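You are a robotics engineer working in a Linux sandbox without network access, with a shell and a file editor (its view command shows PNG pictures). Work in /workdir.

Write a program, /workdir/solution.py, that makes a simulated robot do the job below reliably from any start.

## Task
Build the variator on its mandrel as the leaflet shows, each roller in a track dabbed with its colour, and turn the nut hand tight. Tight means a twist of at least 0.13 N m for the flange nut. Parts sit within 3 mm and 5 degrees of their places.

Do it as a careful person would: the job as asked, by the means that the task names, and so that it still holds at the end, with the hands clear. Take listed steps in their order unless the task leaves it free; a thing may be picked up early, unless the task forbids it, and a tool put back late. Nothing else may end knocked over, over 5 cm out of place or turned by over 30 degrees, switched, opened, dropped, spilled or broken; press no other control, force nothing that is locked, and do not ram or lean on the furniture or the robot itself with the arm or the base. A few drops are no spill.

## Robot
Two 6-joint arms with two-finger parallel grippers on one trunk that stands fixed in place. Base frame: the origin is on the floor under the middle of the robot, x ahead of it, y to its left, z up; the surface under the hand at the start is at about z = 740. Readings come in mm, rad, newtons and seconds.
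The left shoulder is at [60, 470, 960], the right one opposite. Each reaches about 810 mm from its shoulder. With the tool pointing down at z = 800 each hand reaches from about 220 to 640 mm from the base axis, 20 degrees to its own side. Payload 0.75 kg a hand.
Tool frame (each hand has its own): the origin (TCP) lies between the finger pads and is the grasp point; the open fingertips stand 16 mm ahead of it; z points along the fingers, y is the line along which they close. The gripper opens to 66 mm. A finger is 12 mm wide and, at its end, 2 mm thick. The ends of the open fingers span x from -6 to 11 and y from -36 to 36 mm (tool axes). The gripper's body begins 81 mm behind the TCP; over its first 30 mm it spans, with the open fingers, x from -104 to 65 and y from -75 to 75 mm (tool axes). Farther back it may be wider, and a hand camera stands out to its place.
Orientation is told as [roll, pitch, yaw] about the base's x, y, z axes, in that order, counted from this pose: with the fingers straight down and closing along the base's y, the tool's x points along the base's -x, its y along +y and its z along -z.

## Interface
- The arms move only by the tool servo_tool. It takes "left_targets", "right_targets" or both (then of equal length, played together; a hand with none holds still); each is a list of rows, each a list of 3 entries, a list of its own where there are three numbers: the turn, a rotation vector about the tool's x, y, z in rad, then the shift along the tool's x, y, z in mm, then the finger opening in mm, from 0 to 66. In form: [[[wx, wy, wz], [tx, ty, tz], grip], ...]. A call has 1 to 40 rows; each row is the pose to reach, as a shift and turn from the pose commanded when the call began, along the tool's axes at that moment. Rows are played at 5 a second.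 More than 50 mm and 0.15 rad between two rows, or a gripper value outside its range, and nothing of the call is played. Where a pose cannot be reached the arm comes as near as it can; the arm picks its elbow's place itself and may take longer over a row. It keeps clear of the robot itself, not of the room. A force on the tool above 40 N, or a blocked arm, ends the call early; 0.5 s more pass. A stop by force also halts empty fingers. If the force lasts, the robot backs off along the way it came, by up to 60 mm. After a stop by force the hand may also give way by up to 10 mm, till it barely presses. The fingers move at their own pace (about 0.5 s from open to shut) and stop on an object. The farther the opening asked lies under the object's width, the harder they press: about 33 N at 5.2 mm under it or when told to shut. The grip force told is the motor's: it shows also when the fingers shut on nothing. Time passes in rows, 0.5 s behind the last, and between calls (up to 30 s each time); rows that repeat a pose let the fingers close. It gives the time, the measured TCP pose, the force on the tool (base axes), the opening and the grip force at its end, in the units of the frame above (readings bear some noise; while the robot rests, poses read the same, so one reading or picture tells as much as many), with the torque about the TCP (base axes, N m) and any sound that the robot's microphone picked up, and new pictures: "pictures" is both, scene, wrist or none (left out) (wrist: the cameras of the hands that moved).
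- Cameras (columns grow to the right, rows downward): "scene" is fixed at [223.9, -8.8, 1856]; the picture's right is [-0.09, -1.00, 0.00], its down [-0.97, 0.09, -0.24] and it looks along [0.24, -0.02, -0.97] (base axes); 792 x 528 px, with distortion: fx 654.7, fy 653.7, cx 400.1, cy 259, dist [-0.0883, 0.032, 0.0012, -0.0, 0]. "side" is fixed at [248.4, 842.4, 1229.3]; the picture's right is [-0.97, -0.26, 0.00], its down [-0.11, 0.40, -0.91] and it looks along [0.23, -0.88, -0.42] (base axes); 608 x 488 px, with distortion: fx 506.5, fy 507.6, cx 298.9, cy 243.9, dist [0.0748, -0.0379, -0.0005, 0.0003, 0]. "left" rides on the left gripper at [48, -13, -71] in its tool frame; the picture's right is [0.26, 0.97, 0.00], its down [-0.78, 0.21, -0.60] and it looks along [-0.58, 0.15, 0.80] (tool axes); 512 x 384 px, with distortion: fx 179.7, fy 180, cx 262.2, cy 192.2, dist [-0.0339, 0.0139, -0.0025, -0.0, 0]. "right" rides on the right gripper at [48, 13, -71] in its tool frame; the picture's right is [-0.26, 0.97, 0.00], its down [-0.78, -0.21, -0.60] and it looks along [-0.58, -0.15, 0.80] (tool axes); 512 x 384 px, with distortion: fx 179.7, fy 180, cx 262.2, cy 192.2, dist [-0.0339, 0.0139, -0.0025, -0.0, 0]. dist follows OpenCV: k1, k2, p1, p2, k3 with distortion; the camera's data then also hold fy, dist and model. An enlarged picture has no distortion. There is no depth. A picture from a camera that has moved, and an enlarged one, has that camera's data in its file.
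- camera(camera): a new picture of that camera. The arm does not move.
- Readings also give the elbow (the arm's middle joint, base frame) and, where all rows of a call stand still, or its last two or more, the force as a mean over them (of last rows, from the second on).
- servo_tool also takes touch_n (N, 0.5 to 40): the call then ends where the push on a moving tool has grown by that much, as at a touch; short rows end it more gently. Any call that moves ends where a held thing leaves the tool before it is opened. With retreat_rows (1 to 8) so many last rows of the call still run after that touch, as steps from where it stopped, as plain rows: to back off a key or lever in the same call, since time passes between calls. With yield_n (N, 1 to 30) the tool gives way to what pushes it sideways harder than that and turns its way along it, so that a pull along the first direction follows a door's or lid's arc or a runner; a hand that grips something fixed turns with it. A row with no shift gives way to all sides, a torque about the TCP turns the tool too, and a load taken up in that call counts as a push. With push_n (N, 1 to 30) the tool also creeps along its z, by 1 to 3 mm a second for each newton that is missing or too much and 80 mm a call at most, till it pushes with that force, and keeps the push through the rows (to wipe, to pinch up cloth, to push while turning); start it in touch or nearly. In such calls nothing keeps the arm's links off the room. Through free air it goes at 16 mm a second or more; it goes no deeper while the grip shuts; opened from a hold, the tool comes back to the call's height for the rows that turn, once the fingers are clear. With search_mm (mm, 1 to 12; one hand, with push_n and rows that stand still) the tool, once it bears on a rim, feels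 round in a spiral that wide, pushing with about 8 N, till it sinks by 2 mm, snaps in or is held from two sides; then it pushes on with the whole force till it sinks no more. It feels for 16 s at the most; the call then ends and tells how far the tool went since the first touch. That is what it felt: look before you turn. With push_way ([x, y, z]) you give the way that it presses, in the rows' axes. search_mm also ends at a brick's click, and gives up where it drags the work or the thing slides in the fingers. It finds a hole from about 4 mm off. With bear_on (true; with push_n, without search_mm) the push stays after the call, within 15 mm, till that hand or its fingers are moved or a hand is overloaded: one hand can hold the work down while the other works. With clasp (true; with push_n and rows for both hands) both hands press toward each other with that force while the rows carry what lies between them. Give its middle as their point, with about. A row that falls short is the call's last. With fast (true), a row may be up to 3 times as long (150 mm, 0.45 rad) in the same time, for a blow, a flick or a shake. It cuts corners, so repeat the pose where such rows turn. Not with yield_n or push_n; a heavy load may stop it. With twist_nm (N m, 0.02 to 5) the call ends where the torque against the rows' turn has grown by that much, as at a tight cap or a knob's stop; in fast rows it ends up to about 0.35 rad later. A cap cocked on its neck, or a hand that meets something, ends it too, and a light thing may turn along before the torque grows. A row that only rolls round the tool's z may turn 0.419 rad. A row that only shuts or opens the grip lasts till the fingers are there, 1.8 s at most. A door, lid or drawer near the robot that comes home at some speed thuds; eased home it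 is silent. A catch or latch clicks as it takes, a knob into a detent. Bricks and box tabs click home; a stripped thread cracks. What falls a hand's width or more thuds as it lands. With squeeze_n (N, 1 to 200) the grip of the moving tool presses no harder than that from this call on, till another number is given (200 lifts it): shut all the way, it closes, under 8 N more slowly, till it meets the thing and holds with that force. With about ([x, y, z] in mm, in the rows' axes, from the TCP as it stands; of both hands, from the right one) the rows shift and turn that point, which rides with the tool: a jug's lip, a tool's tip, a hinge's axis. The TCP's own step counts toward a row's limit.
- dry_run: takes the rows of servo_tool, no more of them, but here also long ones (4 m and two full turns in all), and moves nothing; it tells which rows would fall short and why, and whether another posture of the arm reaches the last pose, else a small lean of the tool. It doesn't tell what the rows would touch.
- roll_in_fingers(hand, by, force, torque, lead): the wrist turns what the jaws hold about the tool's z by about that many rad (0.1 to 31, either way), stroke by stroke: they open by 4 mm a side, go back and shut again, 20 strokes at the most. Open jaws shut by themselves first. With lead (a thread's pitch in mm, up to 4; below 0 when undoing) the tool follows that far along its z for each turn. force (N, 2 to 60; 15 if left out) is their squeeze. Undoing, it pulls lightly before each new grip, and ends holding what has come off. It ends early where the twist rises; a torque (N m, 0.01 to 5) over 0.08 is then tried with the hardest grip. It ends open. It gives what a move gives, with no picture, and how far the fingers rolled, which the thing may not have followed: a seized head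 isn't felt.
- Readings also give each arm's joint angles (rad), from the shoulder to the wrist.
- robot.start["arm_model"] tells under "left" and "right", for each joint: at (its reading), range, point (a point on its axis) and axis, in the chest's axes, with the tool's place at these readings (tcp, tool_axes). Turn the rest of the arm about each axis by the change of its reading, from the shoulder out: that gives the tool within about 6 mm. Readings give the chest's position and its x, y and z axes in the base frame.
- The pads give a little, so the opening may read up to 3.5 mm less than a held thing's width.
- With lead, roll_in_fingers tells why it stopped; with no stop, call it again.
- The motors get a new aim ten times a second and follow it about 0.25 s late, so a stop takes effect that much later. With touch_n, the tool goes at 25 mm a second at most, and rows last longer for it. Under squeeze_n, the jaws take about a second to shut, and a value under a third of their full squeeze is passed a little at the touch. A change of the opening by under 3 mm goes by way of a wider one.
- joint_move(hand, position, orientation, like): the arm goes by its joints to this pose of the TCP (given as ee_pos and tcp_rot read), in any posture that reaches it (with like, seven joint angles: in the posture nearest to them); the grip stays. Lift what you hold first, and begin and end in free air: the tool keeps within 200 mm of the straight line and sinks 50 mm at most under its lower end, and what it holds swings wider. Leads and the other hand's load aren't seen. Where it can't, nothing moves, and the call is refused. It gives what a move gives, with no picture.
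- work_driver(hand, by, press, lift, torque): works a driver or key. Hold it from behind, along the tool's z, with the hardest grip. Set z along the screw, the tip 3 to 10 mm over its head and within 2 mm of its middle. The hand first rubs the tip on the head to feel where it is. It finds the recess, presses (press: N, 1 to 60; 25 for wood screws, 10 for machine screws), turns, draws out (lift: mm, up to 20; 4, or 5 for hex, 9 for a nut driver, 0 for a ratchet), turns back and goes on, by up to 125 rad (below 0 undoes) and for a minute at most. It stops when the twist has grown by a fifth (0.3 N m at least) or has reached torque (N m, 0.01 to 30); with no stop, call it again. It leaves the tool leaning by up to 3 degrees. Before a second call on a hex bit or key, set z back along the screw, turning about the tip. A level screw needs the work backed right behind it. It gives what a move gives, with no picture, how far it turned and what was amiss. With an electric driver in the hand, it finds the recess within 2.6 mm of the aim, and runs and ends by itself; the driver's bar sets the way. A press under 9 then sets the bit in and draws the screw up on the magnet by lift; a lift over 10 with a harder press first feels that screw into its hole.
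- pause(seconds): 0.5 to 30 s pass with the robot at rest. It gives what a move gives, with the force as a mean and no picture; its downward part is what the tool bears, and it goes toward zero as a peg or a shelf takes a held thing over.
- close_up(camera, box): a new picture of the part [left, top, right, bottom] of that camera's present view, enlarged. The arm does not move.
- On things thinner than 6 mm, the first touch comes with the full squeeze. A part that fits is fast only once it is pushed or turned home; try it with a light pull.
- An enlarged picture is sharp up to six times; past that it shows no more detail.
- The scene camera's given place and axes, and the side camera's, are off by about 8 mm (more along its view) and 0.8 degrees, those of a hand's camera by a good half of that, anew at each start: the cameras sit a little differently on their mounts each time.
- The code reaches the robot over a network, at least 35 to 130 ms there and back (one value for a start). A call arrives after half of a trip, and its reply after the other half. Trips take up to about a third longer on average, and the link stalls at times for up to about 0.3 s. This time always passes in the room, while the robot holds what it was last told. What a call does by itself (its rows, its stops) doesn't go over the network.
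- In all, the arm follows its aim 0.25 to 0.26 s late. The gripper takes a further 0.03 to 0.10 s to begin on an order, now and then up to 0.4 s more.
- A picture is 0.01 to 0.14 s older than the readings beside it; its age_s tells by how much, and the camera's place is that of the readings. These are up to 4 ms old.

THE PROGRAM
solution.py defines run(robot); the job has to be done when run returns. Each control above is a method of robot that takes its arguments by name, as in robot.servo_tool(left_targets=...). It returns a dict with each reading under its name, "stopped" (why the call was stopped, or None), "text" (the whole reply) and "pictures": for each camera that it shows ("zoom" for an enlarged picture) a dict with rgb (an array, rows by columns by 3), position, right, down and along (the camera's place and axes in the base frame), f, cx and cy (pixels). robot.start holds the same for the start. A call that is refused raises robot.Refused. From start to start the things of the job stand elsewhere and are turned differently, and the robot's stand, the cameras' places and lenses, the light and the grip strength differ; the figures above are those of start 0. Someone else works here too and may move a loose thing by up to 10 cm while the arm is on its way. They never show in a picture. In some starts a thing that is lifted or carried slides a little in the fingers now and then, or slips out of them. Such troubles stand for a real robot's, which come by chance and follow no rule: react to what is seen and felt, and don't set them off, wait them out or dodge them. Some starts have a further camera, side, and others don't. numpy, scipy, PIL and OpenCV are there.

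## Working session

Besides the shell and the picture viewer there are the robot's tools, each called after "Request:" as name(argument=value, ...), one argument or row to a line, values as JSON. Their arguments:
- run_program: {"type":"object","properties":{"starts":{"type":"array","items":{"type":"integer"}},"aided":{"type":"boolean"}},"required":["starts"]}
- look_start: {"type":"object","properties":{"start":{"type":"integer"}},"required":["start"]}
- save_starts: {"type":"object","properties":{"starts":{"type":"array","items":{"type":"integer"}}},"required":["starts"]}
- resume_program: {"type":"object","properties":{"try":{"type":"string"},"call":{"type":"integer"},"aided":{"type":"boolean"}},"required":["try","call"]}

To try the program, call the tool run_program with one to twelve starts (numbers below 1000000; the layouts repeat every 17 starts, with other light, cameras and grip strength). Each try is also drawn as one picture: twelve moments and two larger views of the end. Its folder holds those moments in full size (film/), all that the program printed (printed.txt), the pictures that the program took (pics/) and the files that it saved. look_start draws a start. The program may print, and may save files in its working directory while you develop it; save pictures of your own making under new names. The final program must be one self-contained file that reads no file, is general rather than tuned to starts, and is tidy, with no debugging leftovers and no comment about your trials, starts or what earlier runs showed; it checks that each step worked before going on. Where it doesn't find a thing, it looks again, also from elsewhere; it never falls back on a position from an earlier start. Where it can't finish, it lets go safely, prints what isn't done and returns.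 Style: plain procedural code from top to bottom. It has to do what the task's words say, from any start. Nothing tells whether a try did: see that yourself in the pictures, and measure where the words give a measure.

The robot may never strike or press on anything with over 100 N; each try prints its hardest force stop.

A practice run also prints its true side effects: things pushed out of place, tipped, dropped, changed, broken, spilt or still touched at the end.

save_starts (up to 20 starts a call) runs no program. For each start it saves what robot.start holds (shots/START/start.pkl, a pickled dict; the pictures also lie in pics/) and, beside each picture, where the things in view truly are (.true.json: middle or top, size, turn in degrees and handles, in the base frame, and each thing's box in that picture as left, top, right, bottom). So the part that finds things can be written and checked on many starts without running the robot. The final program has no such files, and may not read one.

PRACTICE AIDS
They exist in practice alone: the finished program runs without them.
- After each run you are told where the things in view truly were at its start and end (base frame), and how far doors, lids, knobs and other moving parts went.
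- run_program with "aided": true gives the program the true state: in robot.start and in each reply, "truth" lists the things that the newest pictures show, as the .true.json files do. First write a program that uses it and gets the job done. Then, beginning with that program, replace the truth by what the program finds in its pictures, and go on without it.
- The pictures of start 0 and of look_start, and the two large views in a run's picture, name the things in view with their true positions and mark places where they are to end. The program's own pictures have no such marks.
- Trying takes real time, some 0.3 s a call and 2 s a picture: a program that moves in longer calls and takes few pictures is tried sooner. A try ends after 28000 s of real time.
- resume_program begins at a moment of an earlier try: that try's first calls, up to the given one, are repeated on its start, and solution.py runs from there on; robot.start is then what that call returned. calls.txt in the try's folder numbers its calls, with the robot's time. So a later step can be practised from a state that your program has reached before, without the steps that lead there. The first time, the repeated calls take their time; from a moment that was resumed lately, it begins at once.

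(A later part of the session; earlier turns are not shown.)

```bash
cd /workdir; ls; ls dev runs; wc -l dev/*.py; cat build.py
```

```text
boards.pkl
build.py
dev
dv.py
fing.pkl
lg.py
meas.py
mont.py
old
pics
plot.py
pul.pkl
pul2.pkl
runs
s1.py
s10.py
s11.py
s12.py
s13.py
s14.py
s2.py
s3.py
s4.py
s5.py
s6.py
s7.py
s8.py
s9.py
shots
show_truth.py
solution.py
start0
dev:
a_base.py
b_shape.py
c_fit.py
d_arm.py
e_parts.py
e_world.py
f_calib.py
g_move.py
g_survey.py
h_find.py
h_plan.py
k_run.py
z_log.py

runs:
002_start15
003_start15
004_start15
006_start1
006_start15
006_start2
006_start3
007_start15
008_start11
008_start13
009_start11
009_start13
010_start11
010_start13
010_start6
010_start7
011_start11
012_start11
013_start17
013_start18
013_start19
013_start20
013_start21
013_start22
013_start23
013_start24
013_start25
014_start26
014_start27
014_start28
014_start29
014_start30
014_start31
014_start32
014_start33
   87 dev/a_base.py
   97 dev/b_shape.py
  171 dev/c_fit.py
   85 dev/d_arm.py
  109 dev/e_parts.py
  116 dev/e_world.py
  132 dev/f_calib.py
  153 dev/g_move.py
  131 dev/g_survey.py
  159 dev/h_find.py
  213 dev/h_plan.py
   13 dev/k_run.py
   65 dev/z_log.py
 1531 total
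import sys,os
F=['a_base','b_shape','c_fit','e_parts','e_world','d_arm','f_calib','g_move','g_survey','h_find','h_plan','i_do']
final='final' in sys.argv
s=''.join(open(f'/workdir/dev/{f}.py').read() for f in F+([] if final else ['z_log'])+['k_run'] if os.path.exists(f'/workdir/dev/{f}.py'))
if final: s=''.join(l for l in s.splitlines(True) if not l.rstrip().endswith('#D'))
for a in sys.argv[1:]:
    if a.endswith('.py'): s+='\n\n'+open(a).read()
open('/workdir/solution.py','w').write(s)
compile(s,'solution.py','exec'); print(len(s.splitlines()),'lines')
```

```bash
cd /workdir; cat dev/a_base.py dev/b_shape.py dev/c_fit.py
```

```text
import numpy as np
import cv2
from scipy.optimize import lsq_linear
from scipy.spatial.transform import Rotation

cv2.setNumThreads(1)
UP = np.array([0.0, 0.0, 1.0])
DOWN = np.diag([-1.0, 1.0, -1.0])
TABLE = 740.0
HANDS = ("left", "right")
SHOULDER = {"left": np.array([60.0, 470.0, 960.0]), "right": np.array([60.0, -470.0, 960.0])}
SIGN = {"left": np.array([-1, 1, 1, -1, 1, -1]), "right": np.ones(6)}
UPPER, CRANK, FORE, HAND = 305.85, 0.19595, 300.0, 199.75
W = {}


def rz(a):
    c, s = np.cos(a), np.sin(a)
    o = 0 * c
    return np.moveaxis(np.array([[c, -s, o], [s, c, o], [o, o, o + 1]]), (0, 1), (-2, -1))


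def ry(a):
    c, s = np.cos(a), np.sin(a)
    o = 0 * c
    return np.moveaxis(np.array([[c, o, s], [o, o + 1, o], [-s, o, c]]), (0, 1), (-2, -1))


def turn(v):
    return cv2.Rodrigues(np.array(v, float))[0]


def rotvec(R):
    return Rotation.from_matrix(R).as_rotvec()


def pose(p=(0, 0, 0), R=np.eye(3)):
    p, R = np.asarray(p, float), np.asarray(R, float)
    T = np.zeros(np.broadcast_shapes(p.shape[:-1], R.shape[:-2]) + (4, 4))
    T[..., :3, :3], T[..., :3, 3], T[..., 3, 3] = R, p, 1
    return T


def inv(T):
    R = np.swapaxes(T[..., :3, :3], -1, -2)
    return pose(-(R @ T[..., :3, 3:])[..., 0], R)


def apply(T, X):
    return np.asarray(X, float) @ T[:3, :3].T + T[:3, 3]


def shifted(T, d):
    return pose(T[..., :3, 3] + d, T[..., :3, :3])


def unit(v):
    return v / (np.linalg.norm(v, axis=-1, keepdims=True) + 1e-12)


def wrap(a, period=2 * np.pi):
    return (a + period / 2) % period - period / 2


def tool_axes(yaw, tilt):
    """Fingers down, turned by yaw, their tips then swung by tilt away from the hand camera."""
    return rz(yaw) @ ry(-tilt) @ DOWN


def forward(h, q):
    A = rz(q[..., 0])
    B = A @ ry(q[..., 1] + q[..., 2])
    R = B @ rz(q[..., 3]) @ ry(q[..., 4]) @ rz(q[..., 5])
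    p = SHOULDER[h] + UPPER * (A @ ry(q[..., 1] + CRANK))[..., 2] + FORE * B[..., 2] + HAND * R[..., 2]
    return pose(p, R)


def inverse(h, T):
    """Joint angles for tool poses; a pose out of reach gives a straight elbow."""
    w = T[..., :3, 3] - HAND * T[..., :3, 2] - SHOULDER[h]
    r = np.hypot(w[..., 0], w[..., 1])
    bend = np.arccos(np.clip((r * r + w[..., 2] ** 2 - UPPER ** 2 - FORE ** 2) / (2 * UPPER * FORE), -1, 1))
    q0 = np.arctan2(w[..., 1], w[..., 0])
    q1 = np.arctan2(r, w[..., 2]) - np.arctan2(FORE * np.sin(bend), UPPER + FORE * np.cos(bend)) - CRANK
    M = np.swapaxes(rz(q0) @ ry(q1 + bend + CRANK), -1, -2) @ T[..., :3, :3]
    return np.stack([q0, q1, bend + CRANK, np.arctan2(M[..., 1, 2], M[..., 0, 2]),
                     np.arccos(np.clip(M[..., 2, 2], -1, 1)), np.arctan2(M[..., 2, 1], -M[..., 2, 0])], -1)


# ---------------------------------------------------------------- shapes

BLOCK_EDGES = np.array([(0, 1), (1, 2), (2, 3), (3, 0), (4, 5), (5, 6), (6, 7), (7, 4), (0, 4), (1, 5), (2, 6), (3, 7)])
BLOCK_FACES = np.array([(0, 1, 2), (4, 5, 6), (0, 1, 5), (1, 2, 6), (2, 3, 7), (3, 0, 4)])


def block(x0, x1, y0, y1, z0, z1, yaw=0.0):
    """The eight corners of a box, lower four first, turned about z."""
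    return np.array([(x, y, z) for z in (z0, z1) for x, y in ((x0, y0), (x1, y0), (x1, y1), (x0, y1))], float) @ rz(yaw).T


def outline(points, closed=True):
    points = np.array(points, float)
    return [(points[k - 1], points[k]) for k in range(0 if closed else 1, len(points))]


def shape(tubes=(), blocks=(), circles=(), sides=(), lines=(), step=1.0):
    """A solid (tubes and convex blocks) with points along the edges that show in a picture.

    tubes: inner radius, outer radius, z0, z1[, x, y]; circles: radius, z[, x, y[, first and last angle]];
    sides: radius, z0, z1[, x, y] of round walls, whose outlines depend on the view; lines: pairs of points."""
    X, D, S = [np.zeros((0, 3))], [np.zeros((0, 3))], [np.zeros((0, 4))]
    for c in circles:
        r, z, x, y, a0, a1 = tuple(c) + (0, 0, 0, 0, 0, 2 * np.pi)[len(c):]
        n = max(6, round((a1 - a0) * round(r) / step))
        a = a0 + (a1 - a0) * (np.arange(n) + 0.5) / n
        X.append(np.stack([x + r * np.cos(a), y + r * np.sin(a), z + 0 * a], 1))
        D.append(np.stack([-np.sin(a), np.cos(a), 0 * a], 1))
    for a, b in lines:
        a, b = np.array(a, float), np.array(b, float)
        n = max(1, round(round(np.linalg.norm(b - a)) / step))
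        X.append(a + np.outer((np.arange(n) + 0.5) / n, b - a))
        D.append(np.tile(unit(b - a), (n, 1)))
    for s in sides:
        r, z0, z1, x, y = (tuple(s) + (0, 0))[:5]
        n = max(1, round(round(z1 - z0) / step))
        S += [[(x, y, z0 + (z1 - z0) * (k + 0.5) / n, r * sign) for k in range(n) for sign in (-1, 1)]]
    corners = np.array(blocks, float).reshape(-1, 8, 3)
    F = corners[:, BLOCK_FACES]
    normal = unit(np.cross(F[:, :, 1] - F[:, :, 0], F[:, :, 2] - F[:, :, 0]))
    normal *= np.sign(((F[:, :, 0] - corners.mean(1)[:, None]) * normal).sum(2))[..., None]
    tubes = np.array([(tuple(t) + (0, 0))[:6] for t in tubes], float).reshape(-1, 6)
    a = np.arange(24) * np.pi / 12
    hull = np.vstack([corners.reshape(-1, 3)] + [np.stack([x + r * np.cos(a), y + r * np.sin(a), z + 0 * a], 1)
                                                 for _, r, z0, z1, x, y in tubes for z in (z0, z1)])
    middle = (hull.min(0) + hull.max(0)) / 2
    return dict(X=np.vstack(X), D=np.vstack(D), sides=np.vstack(S), tubes=tubes, normal=normal,
                offset=(normal * F[:, :, 0]).sum(2), hull=hull, middle=middle, half=hull.max(0) - middle,
                radius=np.linalg.norm(hull - middle, axis=1).max())


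def distance(m, X):
    """How far points lie outside a shape (below zero inside), in the shape's frame."""
    d = np.full(len(X), 1e3)
    for r0, r1, z0, z1, x, y in m["tubes"]:
        r = np.hypot(X[:, 0] - x, X[:, 1] - y)
        a = np.maximum(r - r1, r0 - r) if r0 else r - r1
        b = np.maximum(z0 - X[:, 2], X[:, 2] - z1)
        d = np.minimum(d, np.where((a > 0) & (b > 0), np.hypot(a, b), np.maximum(a, b)))
    for normal, offset in zip(m["normal"], m["offset"]):
        d = np.minimum(d, (normal @ X.T - offset[:, None]).max(0))
    return d


def hidden(m, X, eye, shrink=0.15):
    """Which points the shape hides from the eye, both given in the shape's frame."""
    V = unit(eye - X) + 1e-9
    far = np.linalg.norm(eye - X, axis=1)
    out = np.zeros(len(X), bool)
    a = V[:, 0] ** 2 + V[:, 1] ** 2
    for r0, r1, z0, z1, x, y in m["tubes"]:
        px, py = X[:, 0] - x, X[:, 1] - y
        mid = -(px * V[:, 0] + py * V[:, 1]) / a
        miss = (px + mid * V[:, 0]) ** 2 + (py + mid * V[:, 1]) ** 2
        outer = np.sqrt(np.maximum((r1 - shrink) ** 2 - miss, 0) / a)
        inner = np.sqrt(np.maximum((r0 + shrink) ** 2 * (r0 > 0) - miss, 0) / a)
        ta, tb = (z0 + shrink - X[:, 2]) / V[:, 2], (z1 - shrink - X[:, 2]) / V[:, 2]
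        t0 = np.maximum(np.maximum(np.minimum(ta, tb), mid - outer), 0)
        t1 = np.minimum(np.minimum(np.maximum(ta, tb), mid + outer), far)
        out |= (t1 > t0) & ((t0 < mid - inner) | (t1 > mid + inner))
    if len(m["normal"]):
        rate = m["normal"] @ V.T
        t = (m["offset"][..., None] - shrink - m["normal"] @ X.T) / rate
        t0 = np.where(rate < 0, t, 0).max(1).clip(0)
        out |= (np.minimum(np.where(rate > 0, t, 1e9).min(1), far) > t0).any(0)
    return out


def edge_points(m, eye):
    """All edge points of a shape with their directions, the outlines of its round walls included."""
    s = m["sides"]
    v = eye[:2] - s[:, :2]
    a = np.arctan2(v[:, 1], v[:, 0]) + np.sign(s[:, 3]) * np.arccos(np.minimum(np.abs(s[:, 3]) / np.hypot(*v.T), 1))
    walls = s[:, :3] + np.abs(s[:, 3:]) * np.stack([np.cos(a), np.sin(a), 0 * a], 1)
    return np.vstack([m["X"], walls]), np.vstack([m["D"], np.tile(UP, (len(s), 1))])


# ---------------------------------------------------------------- fitting shapes to pictures

def make_view(picture, T):
    soft = cv2.GaussianBlur(picture["rgb"].astype(np.float32), (0, 0), 0.9)
    grain = np.median(np.linalg.norm(soft[::4, 2::4] - soft[::4, :-2:4], axis=2)) * 0.45 + 0.15
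    return dict(rgb=(soft * 64).astype(np.uint16), grain=grain, T=T, f=picture["f"], fingers=[],
                c=np.array([picture["cx"], picture["cy"]]), size=np.array(soft.shape[1::-1]))


def project(v, X):
    Y = apply(inv(v["T"]), X)
    return v["c"] + v["f"] * Y[..., :2] / np.maximum(Y[..., 2:], 1.0), Y[..., 2]


def ray(v, u):
    u = np.asarray(u, float)
    return unit(np.concatenate([(u - v["c"]) / v["f"], np.ones(u.shape[:-1] + (1,))], -1)) @ v["T"][:3, :3].T


def on_level(v, u, z):
    d = ray(v, u)
    return v["T"][:3, 3] + d * (z - v["T"][2, 3]) / np.minimum(d[..., 2:], -1e-3)


def in_sight(v, X, others):
    """Which points lie in the picture and are hidden neither by the fingers nor by the other shapes."""
    u, depth = project(v, X)
    ok = (depth > 10) & (u > 3).all(1) & (u < v["size"] - 4).all(1)
    eye = v["T"][:3, 3]
    for m, T, shrink in v["fingers"] + [(m, T, 0.15) for m, T in others]:
        to_shape = inv(T)
        d, e = X[ok] - eye, apply(T, m["middle"]) - eye
        along = np.clip(d @ e / (d * d).sum(1), 0, 1)
        k = np.flatnonzero(ok)[np.linalg.norm(d * along[:, None] - e, axis=1) < m["radius"] - shrink]
        if len(k):
            ok[k] = ~hidden(m, apply(to_shape, X[k]), apply(to_shape, eye), shrink)
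    return ok


def seen_edges(v, m, T, others=()):
    X, D = edge_points(m, apply(inv(T), v["T"][:3, 3]))
    ok = in_sight(v, apply(T, X), [(m, T)] + list(others))
    return X[ok], D[ok]


def edge_lines(v, X, D):
    """Where edge points fall in the picture, and the normals of their edges there."""
    u, depth = project(v, X)
    t = unit(project(v, X + 0.1 * D)[0] - u)
    return u, np.stack([-t[:, 1], t[:, 0]], 1), depth


def sample(v, u):
    u = u.astype(np.float32)
    return cv2.remap(v["rgb"], u[..., 0], u[..., 1], cv2.INTER_LINEAR, borderMode=cv2.BORDER_REPLICATE) / np.float32(64)


def match_edges(v, u, n, sigma):
    """For each edge point, the likeliest edge of the picture along its normal: its offset and its weight."""
    reach = int(2.5 * sigma + 3)
    s = np.arange(-reach, reach + 1.0)
    at, side = u[:, None] + s[:, None] * n[:, None], n[:, None, ::-1] * [1, -1]
    left, right = sample(v, at + side), sample(v, at - side)
    across = left + right + sample(v, at)
    g = np.sqrt(((across[:, 2:] - across[:, :-2]) ** 2).sum(2)) / 6
    astray = np.sqrt(((left - right)[:, 1:-1] ** 2).sum(2)) / 2
    s = s[1:-1]
    a, b, c = g[:, :-2], g[:, 1:-1], g[:, 2:]
    peak = (b >= a) & (b > c) & (astray[:, 1:-1] < 0.6 * b)
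    offset = s[1:-1] + np.clip(0.5 * (a - c) / np.minimum(a - 2 * b + c, -1e-6), -0.5, 0.5)
    weight = peak * b * b / (b * b + (5 * v["grain"]) ** 2) * np.exp(-0.5 * (offset / sigma) ** 2)
    k = np.arange(len(u)), weight.argmax(1)
    return offset[k], weight[k]


def edge_jacobian(v, X, u, n, depth, pivot):
    """How the edges move along their normals when the shape shifts or turns about the pivot."""
    w = (u - v["c"]) / v["f"]
    g = np.column_stack([n, -(n * w).sum(1)]) * (v["f"] / depth)[:, None] @ v["T"][:3, :3].T
    return np.hstack([g, np.cross(X - pivot, g)])


def nudge(T, d, pivot):
    R = turn(d[3:])
    return pose(pivot + d[:3] + R @ (T[:3, 3] - pivot), R @ T[:3, :3])


def spread(xy, z, tilt, yaw):
    """The weights of a belief about a pose, from its spreads in mm and degrees."""
    return np.diag(1 / np.r_[xy, xy, z, np.radians([tilt, tilt, yaw])] ** 2)


def fit(views, m, T, belief, others=(), sigmas=(4, 2.5, 1.6, 1.1, 1.0), expected=None):
    """Moves a shape till its edges lie on those of the pictures.

    Gives the pose, the share of its edges that were found, how many were in sight, and the weights of the result."""
    expected = T if expected is None else expected
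    score, count, H = 0.0, 0, np.zeros((6, 6))
    for k, sigma in enumerate(sigmas):
        if k % 2 == 0:
            seen = [seen_edges(v, m, T, others) for v in views]
        count = sum(len(X) for X, _ in seen)
        if count < 8:
            return T, 0.0, count, H
        for _ in range(2):
            pivot = apply(T, m["middle"])
            H, b, score = np.zeros((6, 6)), np.zeros(6), 0.0
            for v, (X, D) in zip(views, seen):
                if len(X):
                    X = apply(T, X)
                    u, n, depth = edge_lines(v, X, D @ T[:3, :3].T)
                    offset, weight = match_edges(v, u, n, sigma)
                    J = edge_jacobian(v, X, u, n, depth, pivot)
                    score += weight.sum() / count
                    weight = weight * min(1, 60 / len(X)) / (0.25 * sigma ** 2 + (0.06 * v["f"] / depth) ** 2)
                    H += J.T * weight @ J
                    b += J.T * weight @ offset
            back = np.r_[apply(expected, m["middle"]) - pivot, cv2.Rodrigues(expected[:3, :3] @ T[:3, :3].T)[0][:, 0]]
            T = nudge(T, np.linalg.solve(H + belief, b + belief @ back), pivot)
    return T, score, count, H


def edge_maps(v, shrink):
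    """How strongly the picture, made smaller, shows an edge near each pixel, for each of eight directions."""
    if ("maps", shrink) not in v:
        small = cv2.resize(v["rgb"], None, fx=1 / shrink, fy=1 / shrink, interpolation=cv2.INTER_AREA) / np.float32(64)
        gx, gy = cv2.Sobel(small, -1, 1, 0, scale=0.125), cv2.Sobel(small, -1, 0, 1, scale=0.125)
        xx, yy, xy = (gx * gx).sum(2), (gy * gy).sum(2), (gx * gy).sum(2)
        power = xx + yy + 1e-6
        floor = (5 * v["grain"] * np.sqrt(shrink)) ** 2
        strength = power / (power + floor + 0.35 * cv2.dilate(power, np.ones((5, 5))))
        maps = []
        for a in np.arange(8) * np.pi / 4:
            agree = np.maximum(((xx - yy) * np.float32(np.cos(a)) + 2 * xy * np.float32(np.sin(a))) / power, 0)
            near = cv2.GaussianBlur(strength * agree ** 2, (0, 0), 0.7)
            maps.append(near - 0.6 * cv2.blur(near, (9, 9)))
        v["maps", shrink] = np.array(maps)
    return v["maps", shrink]


def search(v, m, guesses, reach, others=(), shrink=2, most=120):
    """Slides each guessed pose up to reach mm across the picture; gives (score, pose), best first."""
    found = []
    maps = edge_maps(v, shrink)
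    for T in guesses:
        X, D = seen_edges(v, m, T, others)
        if len(X) < 8:
            continue
        k = np.linspace(0, len(X) - 1, min(most, len(X))).astype(int)
        u, n, depth = edge_lines(v, apply(T, X[k]), D[k] @ T[:3, :3].T)
        r = int(min(reach * v["f"] / np.median(depth) / shrink, 90)) + 1
        if ("padded", shrink, r) not in v:
            v["padded", shrink, r] = np.pad(maps, ((0, 0), (r + 1, r + 1), (r + 1, r + 1)))
        padded = v["padded", shrink, r]
        total = np.zeros((2 * r + 1, 2 * r + 1), np.float32)
        way = np.round(np.arctan2(n[:, 1], n[:, 0]) * 8 / np.pi).astype(int) % 8
        for w, (x, y) in zip(way, np.round((u + 0.5) / shrink - 0.5).astype(int) + 1):
            total += padded[w, y:y + 2 * r + 1, x:x + 2 * r + 1]
        y, x = np.unravel_index(total.argmax(), total.shape)
        middle = apply(T, m["middle"])
        to = project(v, middle)[0] + np.array([x - r, y - r]) * shrink
        found.append((total[y, x] / len(k), shifted(T, slide(v, middle, to))))
    return sorted(found, key=lambda f: -f[0])


def slide(v, X, u):
    """The shift that brings a point to a pixel: level where the view is steep enough, else across the view."""
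    d, eye = ray(v, u), v["T"][:3, 3]
    return (on_level(v, u, X[2]) if d[2] < -0.35 else eye + d * np.linalg.norm(X - eye)) - X
```

```bash
cd /workdir; cat dev/e_parts.py dev/e_world.py dev/d_arm.py
```

```text
# ---------------------------------------------------------------- the parts, in mm, each standing on its origin

THIRD = 2 * np.pi / 3
TRACKS = np.pi / 6 + np.arange(6) * np.pi / 3
DAB = np.array([45.96, 0.0, 25.15])


def mandrel_shape():
    base = block(-75, 75, -65, 65, 2.9, 14.9)
    cone = [(0, r, 49, 62.9 - 0.214 * r) for r in (15, 22, 30, 40, 50)]
    return shape(tubes=[(0, 59.16, 47.86, 50.29), (0, 48, 26, 48), (0, 7, 52, 123.9), (0, 5.6, 122, 136.6)] + cone, blocks=[base],
                 lines=base[BLOCK_EDGES], circles=[(59.16, 50.29), (59.16, 47.86), (7, 60.7), (4.8, 137.5)],
                 sides=[(7, 62, 122), (5.87, 126, 136)], step=2)


def pulley_shape():
    blocks = [block(42.6, 52.9, -1.9, 1.9, 15, 45.3, k * THIRD) for k in range(3)]
    lines = [e for b in blocks for e in b[BLOCK_EDGES[[4, 5, 6, 7, 8, 11]]]]
    a = np.arange(12) * np.pi / 6
    dab = DAB + 4.68 * np.stack([0.736 * np.cos(a), np.sin(a), 0.677 * np.cos(a)], 1)
    for yaw in TRACKS:
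        walls = [block(18.2, 49, 7.7 * s, 9.9 * s, 8, 22.2, yaw) for s in (-1, 1)]
        stop = block(16.2, 20.4, -7.5, 7.5, 8, 22.2, yaw)
        ramp = block(34.2, 51.9, -7.5, 7.5, 8, 14.0, yaw)
        ramp[[5, 6], 2] = 30.3
        blocks += walls + [stop, ramp]
        lines += outline(dab @ rz(yaw).T) + list(stop[BLOCK_EDGES[[5]]]) + list(ramp[BLOCK_EDGES[[4, 5, 6]]])
        lines += [e for b in walls for e in b[BLOCK_EDGES[[4, 6]]]]
    return shape(tubes=[(52.1, 55.4, 12, 36.26), (40, 59, 11, 13.7), (12.35, 16.45, 0, 33.3), (16, 40, 6, 13.7)], blocks=blocks, lines=lines,
                 circles=[(52.1, 36.26), (55.4, 36.26), (59, 11), (59, 13.7), (55.4, 13.7), (12.35, 33.3), (16.45, 33.3)],
                 sides=[(55.4, 14, 36), (16.45, 22, 33)], step=2)


def plate_shape():
    gap = np.arcsin(6.66 / 50)
    a = np.linspace(gap, THIRD - gap, 7)
    outer = 50 * np.stack([np.cos(a), np.sin(a)], 1)
    inner = np.vstack([[36, 6.66], 0.72 * outer[1:-1], rz(THIRD)[:2, :2] @ [36, -6.66]])
    blocks, lines, circles = [], [], [(14.92, 18), (14.92, 10.24), (8.08, 18)]
    for k in range(3):
        R = rz(k * THIRD).T
        blocks += [np.array([(*u, z) for z in (0, 2.5) for u in (inner[i], outer[i], outer[i + 1], inner[i + 1])]) @ R for i in range(6)]
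        for z in (0.1, 2.5):
            lines += outline(np.array([(49.55, 6.66, z), (38.87, 6.66, z), (38.87, -6.66, z), (49.55, -6.66, z)]) @ R, False)
            circles.append((50, z, 0, 0, k * THIRD + gap, (k + 1) * THIRD - gap))
    return shape(tubes=[(7.3, 14.92, 10, 18), (28, 38.87, 0, 2.5), (20, 29, 2, 5), (14, 22, 4, 7.5), (12, 17, 7, 9.5)],
                 blocks=blocks, lines=lines, circles=circles, sides=[(14.92, 10.5, 17.5)], step=1.5)


def sleeve_shape(bore, radius, height, chamfer=0.0):
    return shape(tubes=[(bore, radius, 0, height)], sides=[(radius, chamfer, height - chamfer)] * (height > 5), step=1.2,
                 circles=[(r, z) for r in (bore + chamfer, radius - chamfer / 2) for z in (0, height)])


def gear_shape():
    tooth = np.array([(18.5, -1.75), (20.5, -0.75), (20.5, 0.75), (18.5, 1.75)])
    lines = [e for k in range(22) for z in (0.5, 6.45) for e in outline(np.insert(tooth, 2, z, 1) @ rz(k * np.pi / 11).T, False)]
    return shape(tubes=[(7.3, 19.4, 0.4, 6.5), (7.9, 18.2, 0, 7)], lines=lines,
                 circles=[(r, z) for r in (7.95, 18.2) for z in (0, 7)], step=1.5)


def nut_shape():
    corners = [9.815 * rz(np.pi / 6 + k * np.pi / 3)[:, 0] for k in range(6)]
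    low, high = np.add(corners, 2.46 * UP), np.add(corners, 12.7 * UP)
    return shape(tubes=[(6.3, 11.64, 0, 2.46)], blocks=[block(6.3, 8.5, -4.9, 4.9, 2, 12.7, k * np.pi / 3) for k in range(6)],
                 circles=[(11.64, 0), (11.64, 2.46), (6.48, 12.7), (6.48, 0)], lines=outline(low) + outline(high) + list(zip(low, high)))


def roller_shape():
    return shape(tubes=[(3.41, 9, -6.55, 6.55), (3.41, 8.5, -7, 7)], sides=[(9, -6.5, 6.5)],
                 circles=[(r, s * z) for s in (-1, 1) for r, z in ((9, 6.55), (6.42, 7), (3.41, 7))])


def slider_shape():
    blocks, lines = [], []
    for back, half, z0, z1 in ((-4.43, 6, 0, 7.45), (-6.4, 9, 7.45, 15)):
        rim = np.array([(back, -half), (6.5, -half), (6.5, -2.65), (-2.1, -2.65), (-2.1, 2.65), (6.5, 2.65), (6.5, half), (back, half)])
        low, high = np.insert(rim, 2, z0, 1), np.insert(rim, 2, z1, 1)
        lines += list(zip(low, high)) + (outline(high) + outline(low[[5, 6, 7, 0, 1, 2]], False) if z0 else outline(low))
        blocks += [block(back, -2.1, -half, half, z0, z1), block(back, 6.5, 2.65, half, z0, z1), block(back, 6.5, -half, -2.65, z0, z1)]
    return shape(blocks=blocks, lines=lines)


def finger_corners(width, length):
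    return [np.array([(x, side * (width / 2 + y), 15.19 - s) for s in (0, length) for x, y in (
        (-1.26 - 0.369 * s, 0.105 * s - 0.09), (8.74 + 0.192 * s, 0.105 * s - 0.09),
        (8.74 + 0.192 * s, 1.65 + 0.456 * s), (-1.26 - 0.369 * s, 1.65 + 0.456 * s))]) for side in (-1, 1)]


def fingers_shape(width):
    lines = [e for b in finger_corners(width, 38) for e in b[BLOCK_EDGES[[0, 1, 2, 3, 8, 9, 10]]]]
    return shape(blocks=finger_corners(width, 85), lines=lines, step=1.5)


def board_shape(pegs):
    top = block(-140, 140, -110, 110, 0, 9)
    return shape(tubes=[(0, r, 9, z, x, y) for x, y, r, z in pegs], blocks=[top], lines=top[BLOCK_EDGES[4:8]], step=4)


def leaflet_shape():
    solid = block(0, 190, -209, 209, 0, 290)
    solid[[4, 7], 0] = 150
    return shape(blocks=[solid], step=3, lines=outline([(14, -210, 22), (0, -210, 2), (0, 210, 2), (14, 210, 22)], False))


def robot_shape():
    return shape(blocks=[block(-150, 195, -650, 650, 780, 845)], tubes=[(0, 90, 840, 1010, 60, y) for y in (-470, 470)])


# ---------------------------------------------------------------- how each kind of part lies, is held and is seated

def grips(width, point, inset, tilts, axes=np.eye(3), corner=True, cost=0.0):
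    """Grips that close along the y of the axes, on a point that lies inset mm from the edges of the fingertips."""
    out = []
    for tilt in np.radians(tilts):
        pad = np.array([3.74 + corner * (5 - inset) * np.clip(tilt / 0.26, -1, 1), 0, 15.19 - inset])
        R = axes @ tool_axes(0, tilt)
        out.append(dict(G=pose(point - R @ pad, R), width=width, pad=pad, cost=cost))
    return out


def kind(name, m, seat, mouth, holds, rests=((np.eye(3), [0]),), spins=24, flips=False, tips=(), leans=0):
    """seat, mouth: its heights on the mandrel when home and where it starts to enter; rests: the turns on which it can lie,
    each with the yaws that look different; tips: how far off level it may be let go; leans: how far off level it may lie."""
    same = pose(R=rz(np.arange(spins) * 2 * np.pi / spins))
    if flips:
        same = np.concatenate([same, same @ pose(2 * m["middle"], np.diag([1, -1, -1]))])
    return dict(name=name, shape=m, seat=seat, mouth=mouth, grips=[dict(g, G=S @ g["G"]) for g in holds for S in same],
                rests=rests, same=same, tips=np.radians(tips), leans=np.radians(leans))


def hub_grips(width, height, inset):
    return [g for yaw in np.radians(np.arange(0, 120, 15)) for g in grips(width, [0, 0, height], inset, TILTS, rz(yaw))]


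def thin_grips(radius, height):
    return grips(2 * radius, [0, 0, height / 2], 3, TILTS) + grips(2 * radius, [0, 0, height - 0.4], 1.1, TILTS, cost=3)


TILTS = (-30, -15, 0, 15, 23, 30, 37, 44)
LEVEL, QUARTER = np.eye(3), np.pi / 2
ALONG_Y = np.array([[-1.0, 0, 0], [0, 0, 1], [0, 1, 0]])
SHIM = kind("copper shim", sleeve_shape(7.95, 16.5, 2), 60.7, 137.5, thin_grips(16.5, 2))
BOSS = kind("boss", sleeve_shape(7.22, 12, 46, 0.8), 62.7, 137.5, grips(24, [0, 0, 32], 4.5, TILTS + (-60, -52, -45, 52, 60, 90)),
            [(LEVEL, [0]), (ALONG_Y, range(0, 180, 10))], flips=True, tips=[8])
RING = kind("red ring", sleeve_shape(12.63, 16.5, 3.5), 62.7, 108.7, thin_grips(16.5, 3.5))
PULLEY = kind("sliding pulley face", pulley_shape(), 66.2, 108.7, hub_grips(32.9, 28.8, 3.5), [(LEVEL, range(0, 120, 8))], spins=3, leans=15)
ROLLER = kind("roller", roller_shape(), 89.2, 96.5,
              grips(14, [0, 0, 0], 1, [0], ALONG_Y, False) + grips(18, [0, 0, 0], 3, (-45, 45), cost=3),
              [(ALONG_Y, range(0, 180, 15)), (LEVEL, [0])], flips=True)
PLATE = kind("ramp plate", plate_shape(), 98.7, 127.3, hub_grips(29.84, 15.2, 3), [(LEVEL, range(0, 120, 8))], spins=3, leans=8)
SLIDER = kind("nylon slider", slider_shape(), 93.75, 111.5,
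              [g for yaw, width, cost in ((0, 18, 0), (2, 18, 0), (1, 12.9, 1), (3, 12.9, 1))
               for g in grips(width, [0, 0, 11.4], 3, range(-180, 180, 15), rz(yaw * QUARTER), False, cost)],
              [(R, range(0, 360, 15)) for R in (LEVEL, ry(np.pi), ry(QUARTER), ry(-QUARTER), ALONG_Y, ALONG_Y @ rz(np.pi))], spins=1, tips=[12])
GEAR = kind("starter gear", gear_shape(), 116.7, 137.5, grips(40.7, [0, 0, 4.8], 3, TILTS), [(LEVEL, (0, 4, 8, 12))], spins=22)
WASHER = kind("washer", sleeve_shape(6.75, 12, 2.43), 123.7, 137.5, thin_grips(12, 2.43))
NUT = kind("flange nut", nut_shape(), 126.15, 137.5,
           grips(17, [0, 0, 8.3], 3.5, TILTS + (-135, -90, -60, -45, 52, 60, 75, 90, 135, 180), rz(QUARTER)),
           [(LEVEL, range(0, 60, 10)), (ry(np.radians(107)), range(0, 360, 15)), (ry(np.pi), range(0, 60, 10))], spins=6, tips=[20, 35])
KINDS = [SHIM, BOSS, RING, PULLEY, ROLLER, PLATE, SLIDER, GEAR, WASHER, NUT]
RIM_GRIPS = [g for a in np.radians(np.arange(0, 360, 15)) for side in (-QUARTER, QUARTER)
             for g in grips(3.3, rz(a) @ [53.75, 0, 33.6], 2.5, TILTS, rz(a + side))]

# Where the boards keep their parts, in the boards' frames.
STANDS = dict(left=[(SHIM, pose([-100, 70, 17])), (RING, pose([-100, -70, 17]))],
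              right=[(GEAR, pose([46, -68, 15])), (WASHER, pose([106, -68, 16]))]
              + [(ROLLER, pose([x, y, 18], ALONG_Y)) for x in (-105, -60) for y in (68, 20, -28)])
# The boards' pegs and pockets: x, y, radius and the height of the top.
PEGS = dict(left=[(-100, 70, 11, 17), (-100, -70, 14, 17), (-100, 0, 5.7, 21), (-30, 75.5, 5, 15), (30, -25, 11, 23)],
            right=[(46, -68, 12, 15), (106, -68, 9, 16), (42, 42, 6, 29), (-105, -76, 14, 14), (-60, -76, 14, 14), (-15, -76, 14, 14)]
            + [(x, y, 11, 12) for x in (-105, -60) for y in (68, 20, -28)])

# A thing whose place is not known has no pose T.
MANDREL = dict(shape=mandrel_shape(), T=None)
LEAFLET = dict(shape=leaflet_shape(), T=None)
BOARDS = {h: dict(shape=board_shape(PEGS[h]), T=None) for h in HANDS}
PARTS = [dict(kind=k, shape=k["shape"], T=None, colour=None, seated=False, views=[])
         for k, count in zip(KINDS, (1, 1, 1, 1, 6, 1, 3, 1, 1, 1)) for _ in range(count)]
THINGS = [dict(shape=robot_shape(), T=np.eye(4)), MANDREL, LEAFLET, *BOARDS.values(), *PARTS]


def is_any(thing, *things):
    return any(thing is t for t in things)


def parts_of(k):
    return [p for p in PARTS if p["kind"] is k]


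def middle_of(thing):
    return apply(thing["T"], thing["shape"]["middle"])


def others(*but):
    """The shapes and poses of all known things but these."""
    return [(t["shape"], t["T"]) for t in THINGS if t["T"] is not None and not is_any(t, *but)]


def gaps(X, solids, most=25.0, floor=True):
    """How far each point lies from the solids and the table, up to most."""
    d = np.minimum(X[:, 2] - TABLE, most) if floor else np.full(len(X), float(most))
    for m, T in solids:
        Y = (X - T[:3, 3]) @ T[:3, :3]
        near = np.flatnonzero((np.abs(Y - m["middle"]) < m["half"] + most).all(1))
        if len(near):
            d[near] = np.minimum(d[near], distance(m, Y[near]))
    return d


def ground(X):
    """The height of the table or board under each point."""
    z = np.full(len(X), TABLE)
    for board in BOARDS.values():
        if board["T"] is not None:
            z[(np.abs(apply(inv(board["T"]), X)[:, :2]) < [140, 110]).all(1)] = TABLE + 9
    return z


def resting(m, R, X):
    """The pose of a shape, turned by R, that lies on the ground with its middle over X."""
    points = (m["hull"] - m["middle"]) @ R.T + [X[0], X[1], 0]
    return pose([X[0], X[1], (ground(points) - points[:, 2]).max()] - R @ m["middle"], R)


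# ---------------------------------------------------------------- moving the arms

# q: the joints as read; lead: how far their aims lie ahead of them; way: how each last turned.
ARM = {h: dict(way=np.zeros(6), lead=np.zeros(6), grip=66.0, held=None) for h in HANDS}
JOINT_STEP = np.array([0.1, 0.09, 0.11, 0.14, 0.14, 0.2])
STILL = np.array([1e-4, 1e-4, 2e-4, 4e-4, 4e-4, 2e-3])


class Setback(Exception):
    """A step did not go as planned."""


def take_in(reply):
    for h in HANDS:
        if h + "_ee_pos" in reply:
            R = Rotation.from_euler("xyz", reply[h + "_tcp_rot"]).as_matrix() @ DOWN
            ARM[h].update(q=inverse(h, pose(reply[h + "_ee_pos"], R)), width=reply[h + "_width"])
    return reply


def lag(q, way):
    """How far the joints' aims have to lead them, against weight and friction, when they turn the given ways."""
    load = (0.9 * UPPER * np.sin(q[1] + CRANK) + 0.5 * FORE * np.sin(q[1] + q[2])) / 400 - 0.9
    return (np.array([0, -22 - 18 * load, -11.5 - 12 * load, 0, 0, 0]) + way * np.array([4, 13.8 + 9 * load, 7, 2.7, 1.8, 4.3])) / 1000


def steps_between(h, q0, q1, stride, pace=1.0):
    T0, T1 = forward(h, np.array([q0, q1]))
    swing = np.arccos(np.clip((np.trace(T0[:3, :3].T @ T1[:3, :3]) - 1) / 2, -1, 1))
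    return int(np.ceil(max(1e-6, np.linalg.norm(T1[:3, 3] - T0[:3, 3]) / stride, swing / 0.14 / pace, (np.abs(q1 - q0) / JOINT_STEP).max() / pace)))


def play(h, aims, **options):
    """Sends joint aims as rows of the servo; steps that are too long are split."""
    arm = ARM[h]
    origin = last = arm["q"] + arm["lead"]
    rows, todo = [], list(aims)
    while todo:
        if steps_between(h, last, todo[0], 48) > 1:
            todo.insert(0, (last + todo[0]) / 2)
        else:
            last = todo.pop(0)
            rows.append(last)
    for k in range(0, len(rows), 40):
        steps = inv(forward(h, origin)) @ forward(h, np.array(rows[k:k + 40]))
        targets = [[rotvec(D[:3, :3]).tolist(), D[:3, 3].tolist(), float(arm["grip"])] for D in steps]
        reply = take_in(W["robot"].servo_tool(**{h + "_targets": targets}, **options))
        origin = rows[k:k + 40][-1]
        if reply["stopped"]:
            arm["way"], arm["lead"] = np.zeros(6), np.zeros(6)
            return reply
    arm["lead"] = np.clip(origin - arm["q"], lag(arm["q"], -1), lag(arm["q"], 1))
    return reply


def follow(h, path, stride=35, pace=0.9, **options):
    """Leads the joints through a path of readings."""
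    arm = ARM[h]
    aims, last, lead, moving = [], arm["q"], arm["lead"], False
    for q in path:
        moving = np.abs(q - last) > STILL
        arm["way"] = np.where(moving, np.sign(q - last), arm["way"])
        n = steps_between(h, last, q, stride, pace)
        for k in range(1, n + 1):
            at = last + (q - last) * moving * k / n
            lead = np.where(moving, lag(at, arm["way"]), lead)
            aims.append(at + lead)
        last = at
    before = arm["q"]
    reply = play(h, aims + aims[-1:], **options)
    if not reply["stopped"]:
        driven = moving & ((len(path) > 1) | ((arm["q"] - before) * arm["way"] > 4 * STILL))
        arm["lead"] = np.where(driven, lag(arm["q"], arm["way"]), arm["lead"])
    return reply


def stay(h, rows, **options):
    return play(h, [ARM[h]["q"] + ARM[h]["lead"]] * rows, **options)


def set_fingers(h, opening):
    ARM[h]["grip"] = float(np.clip(opening, 0, 66))
    return stay(h, 3)
```

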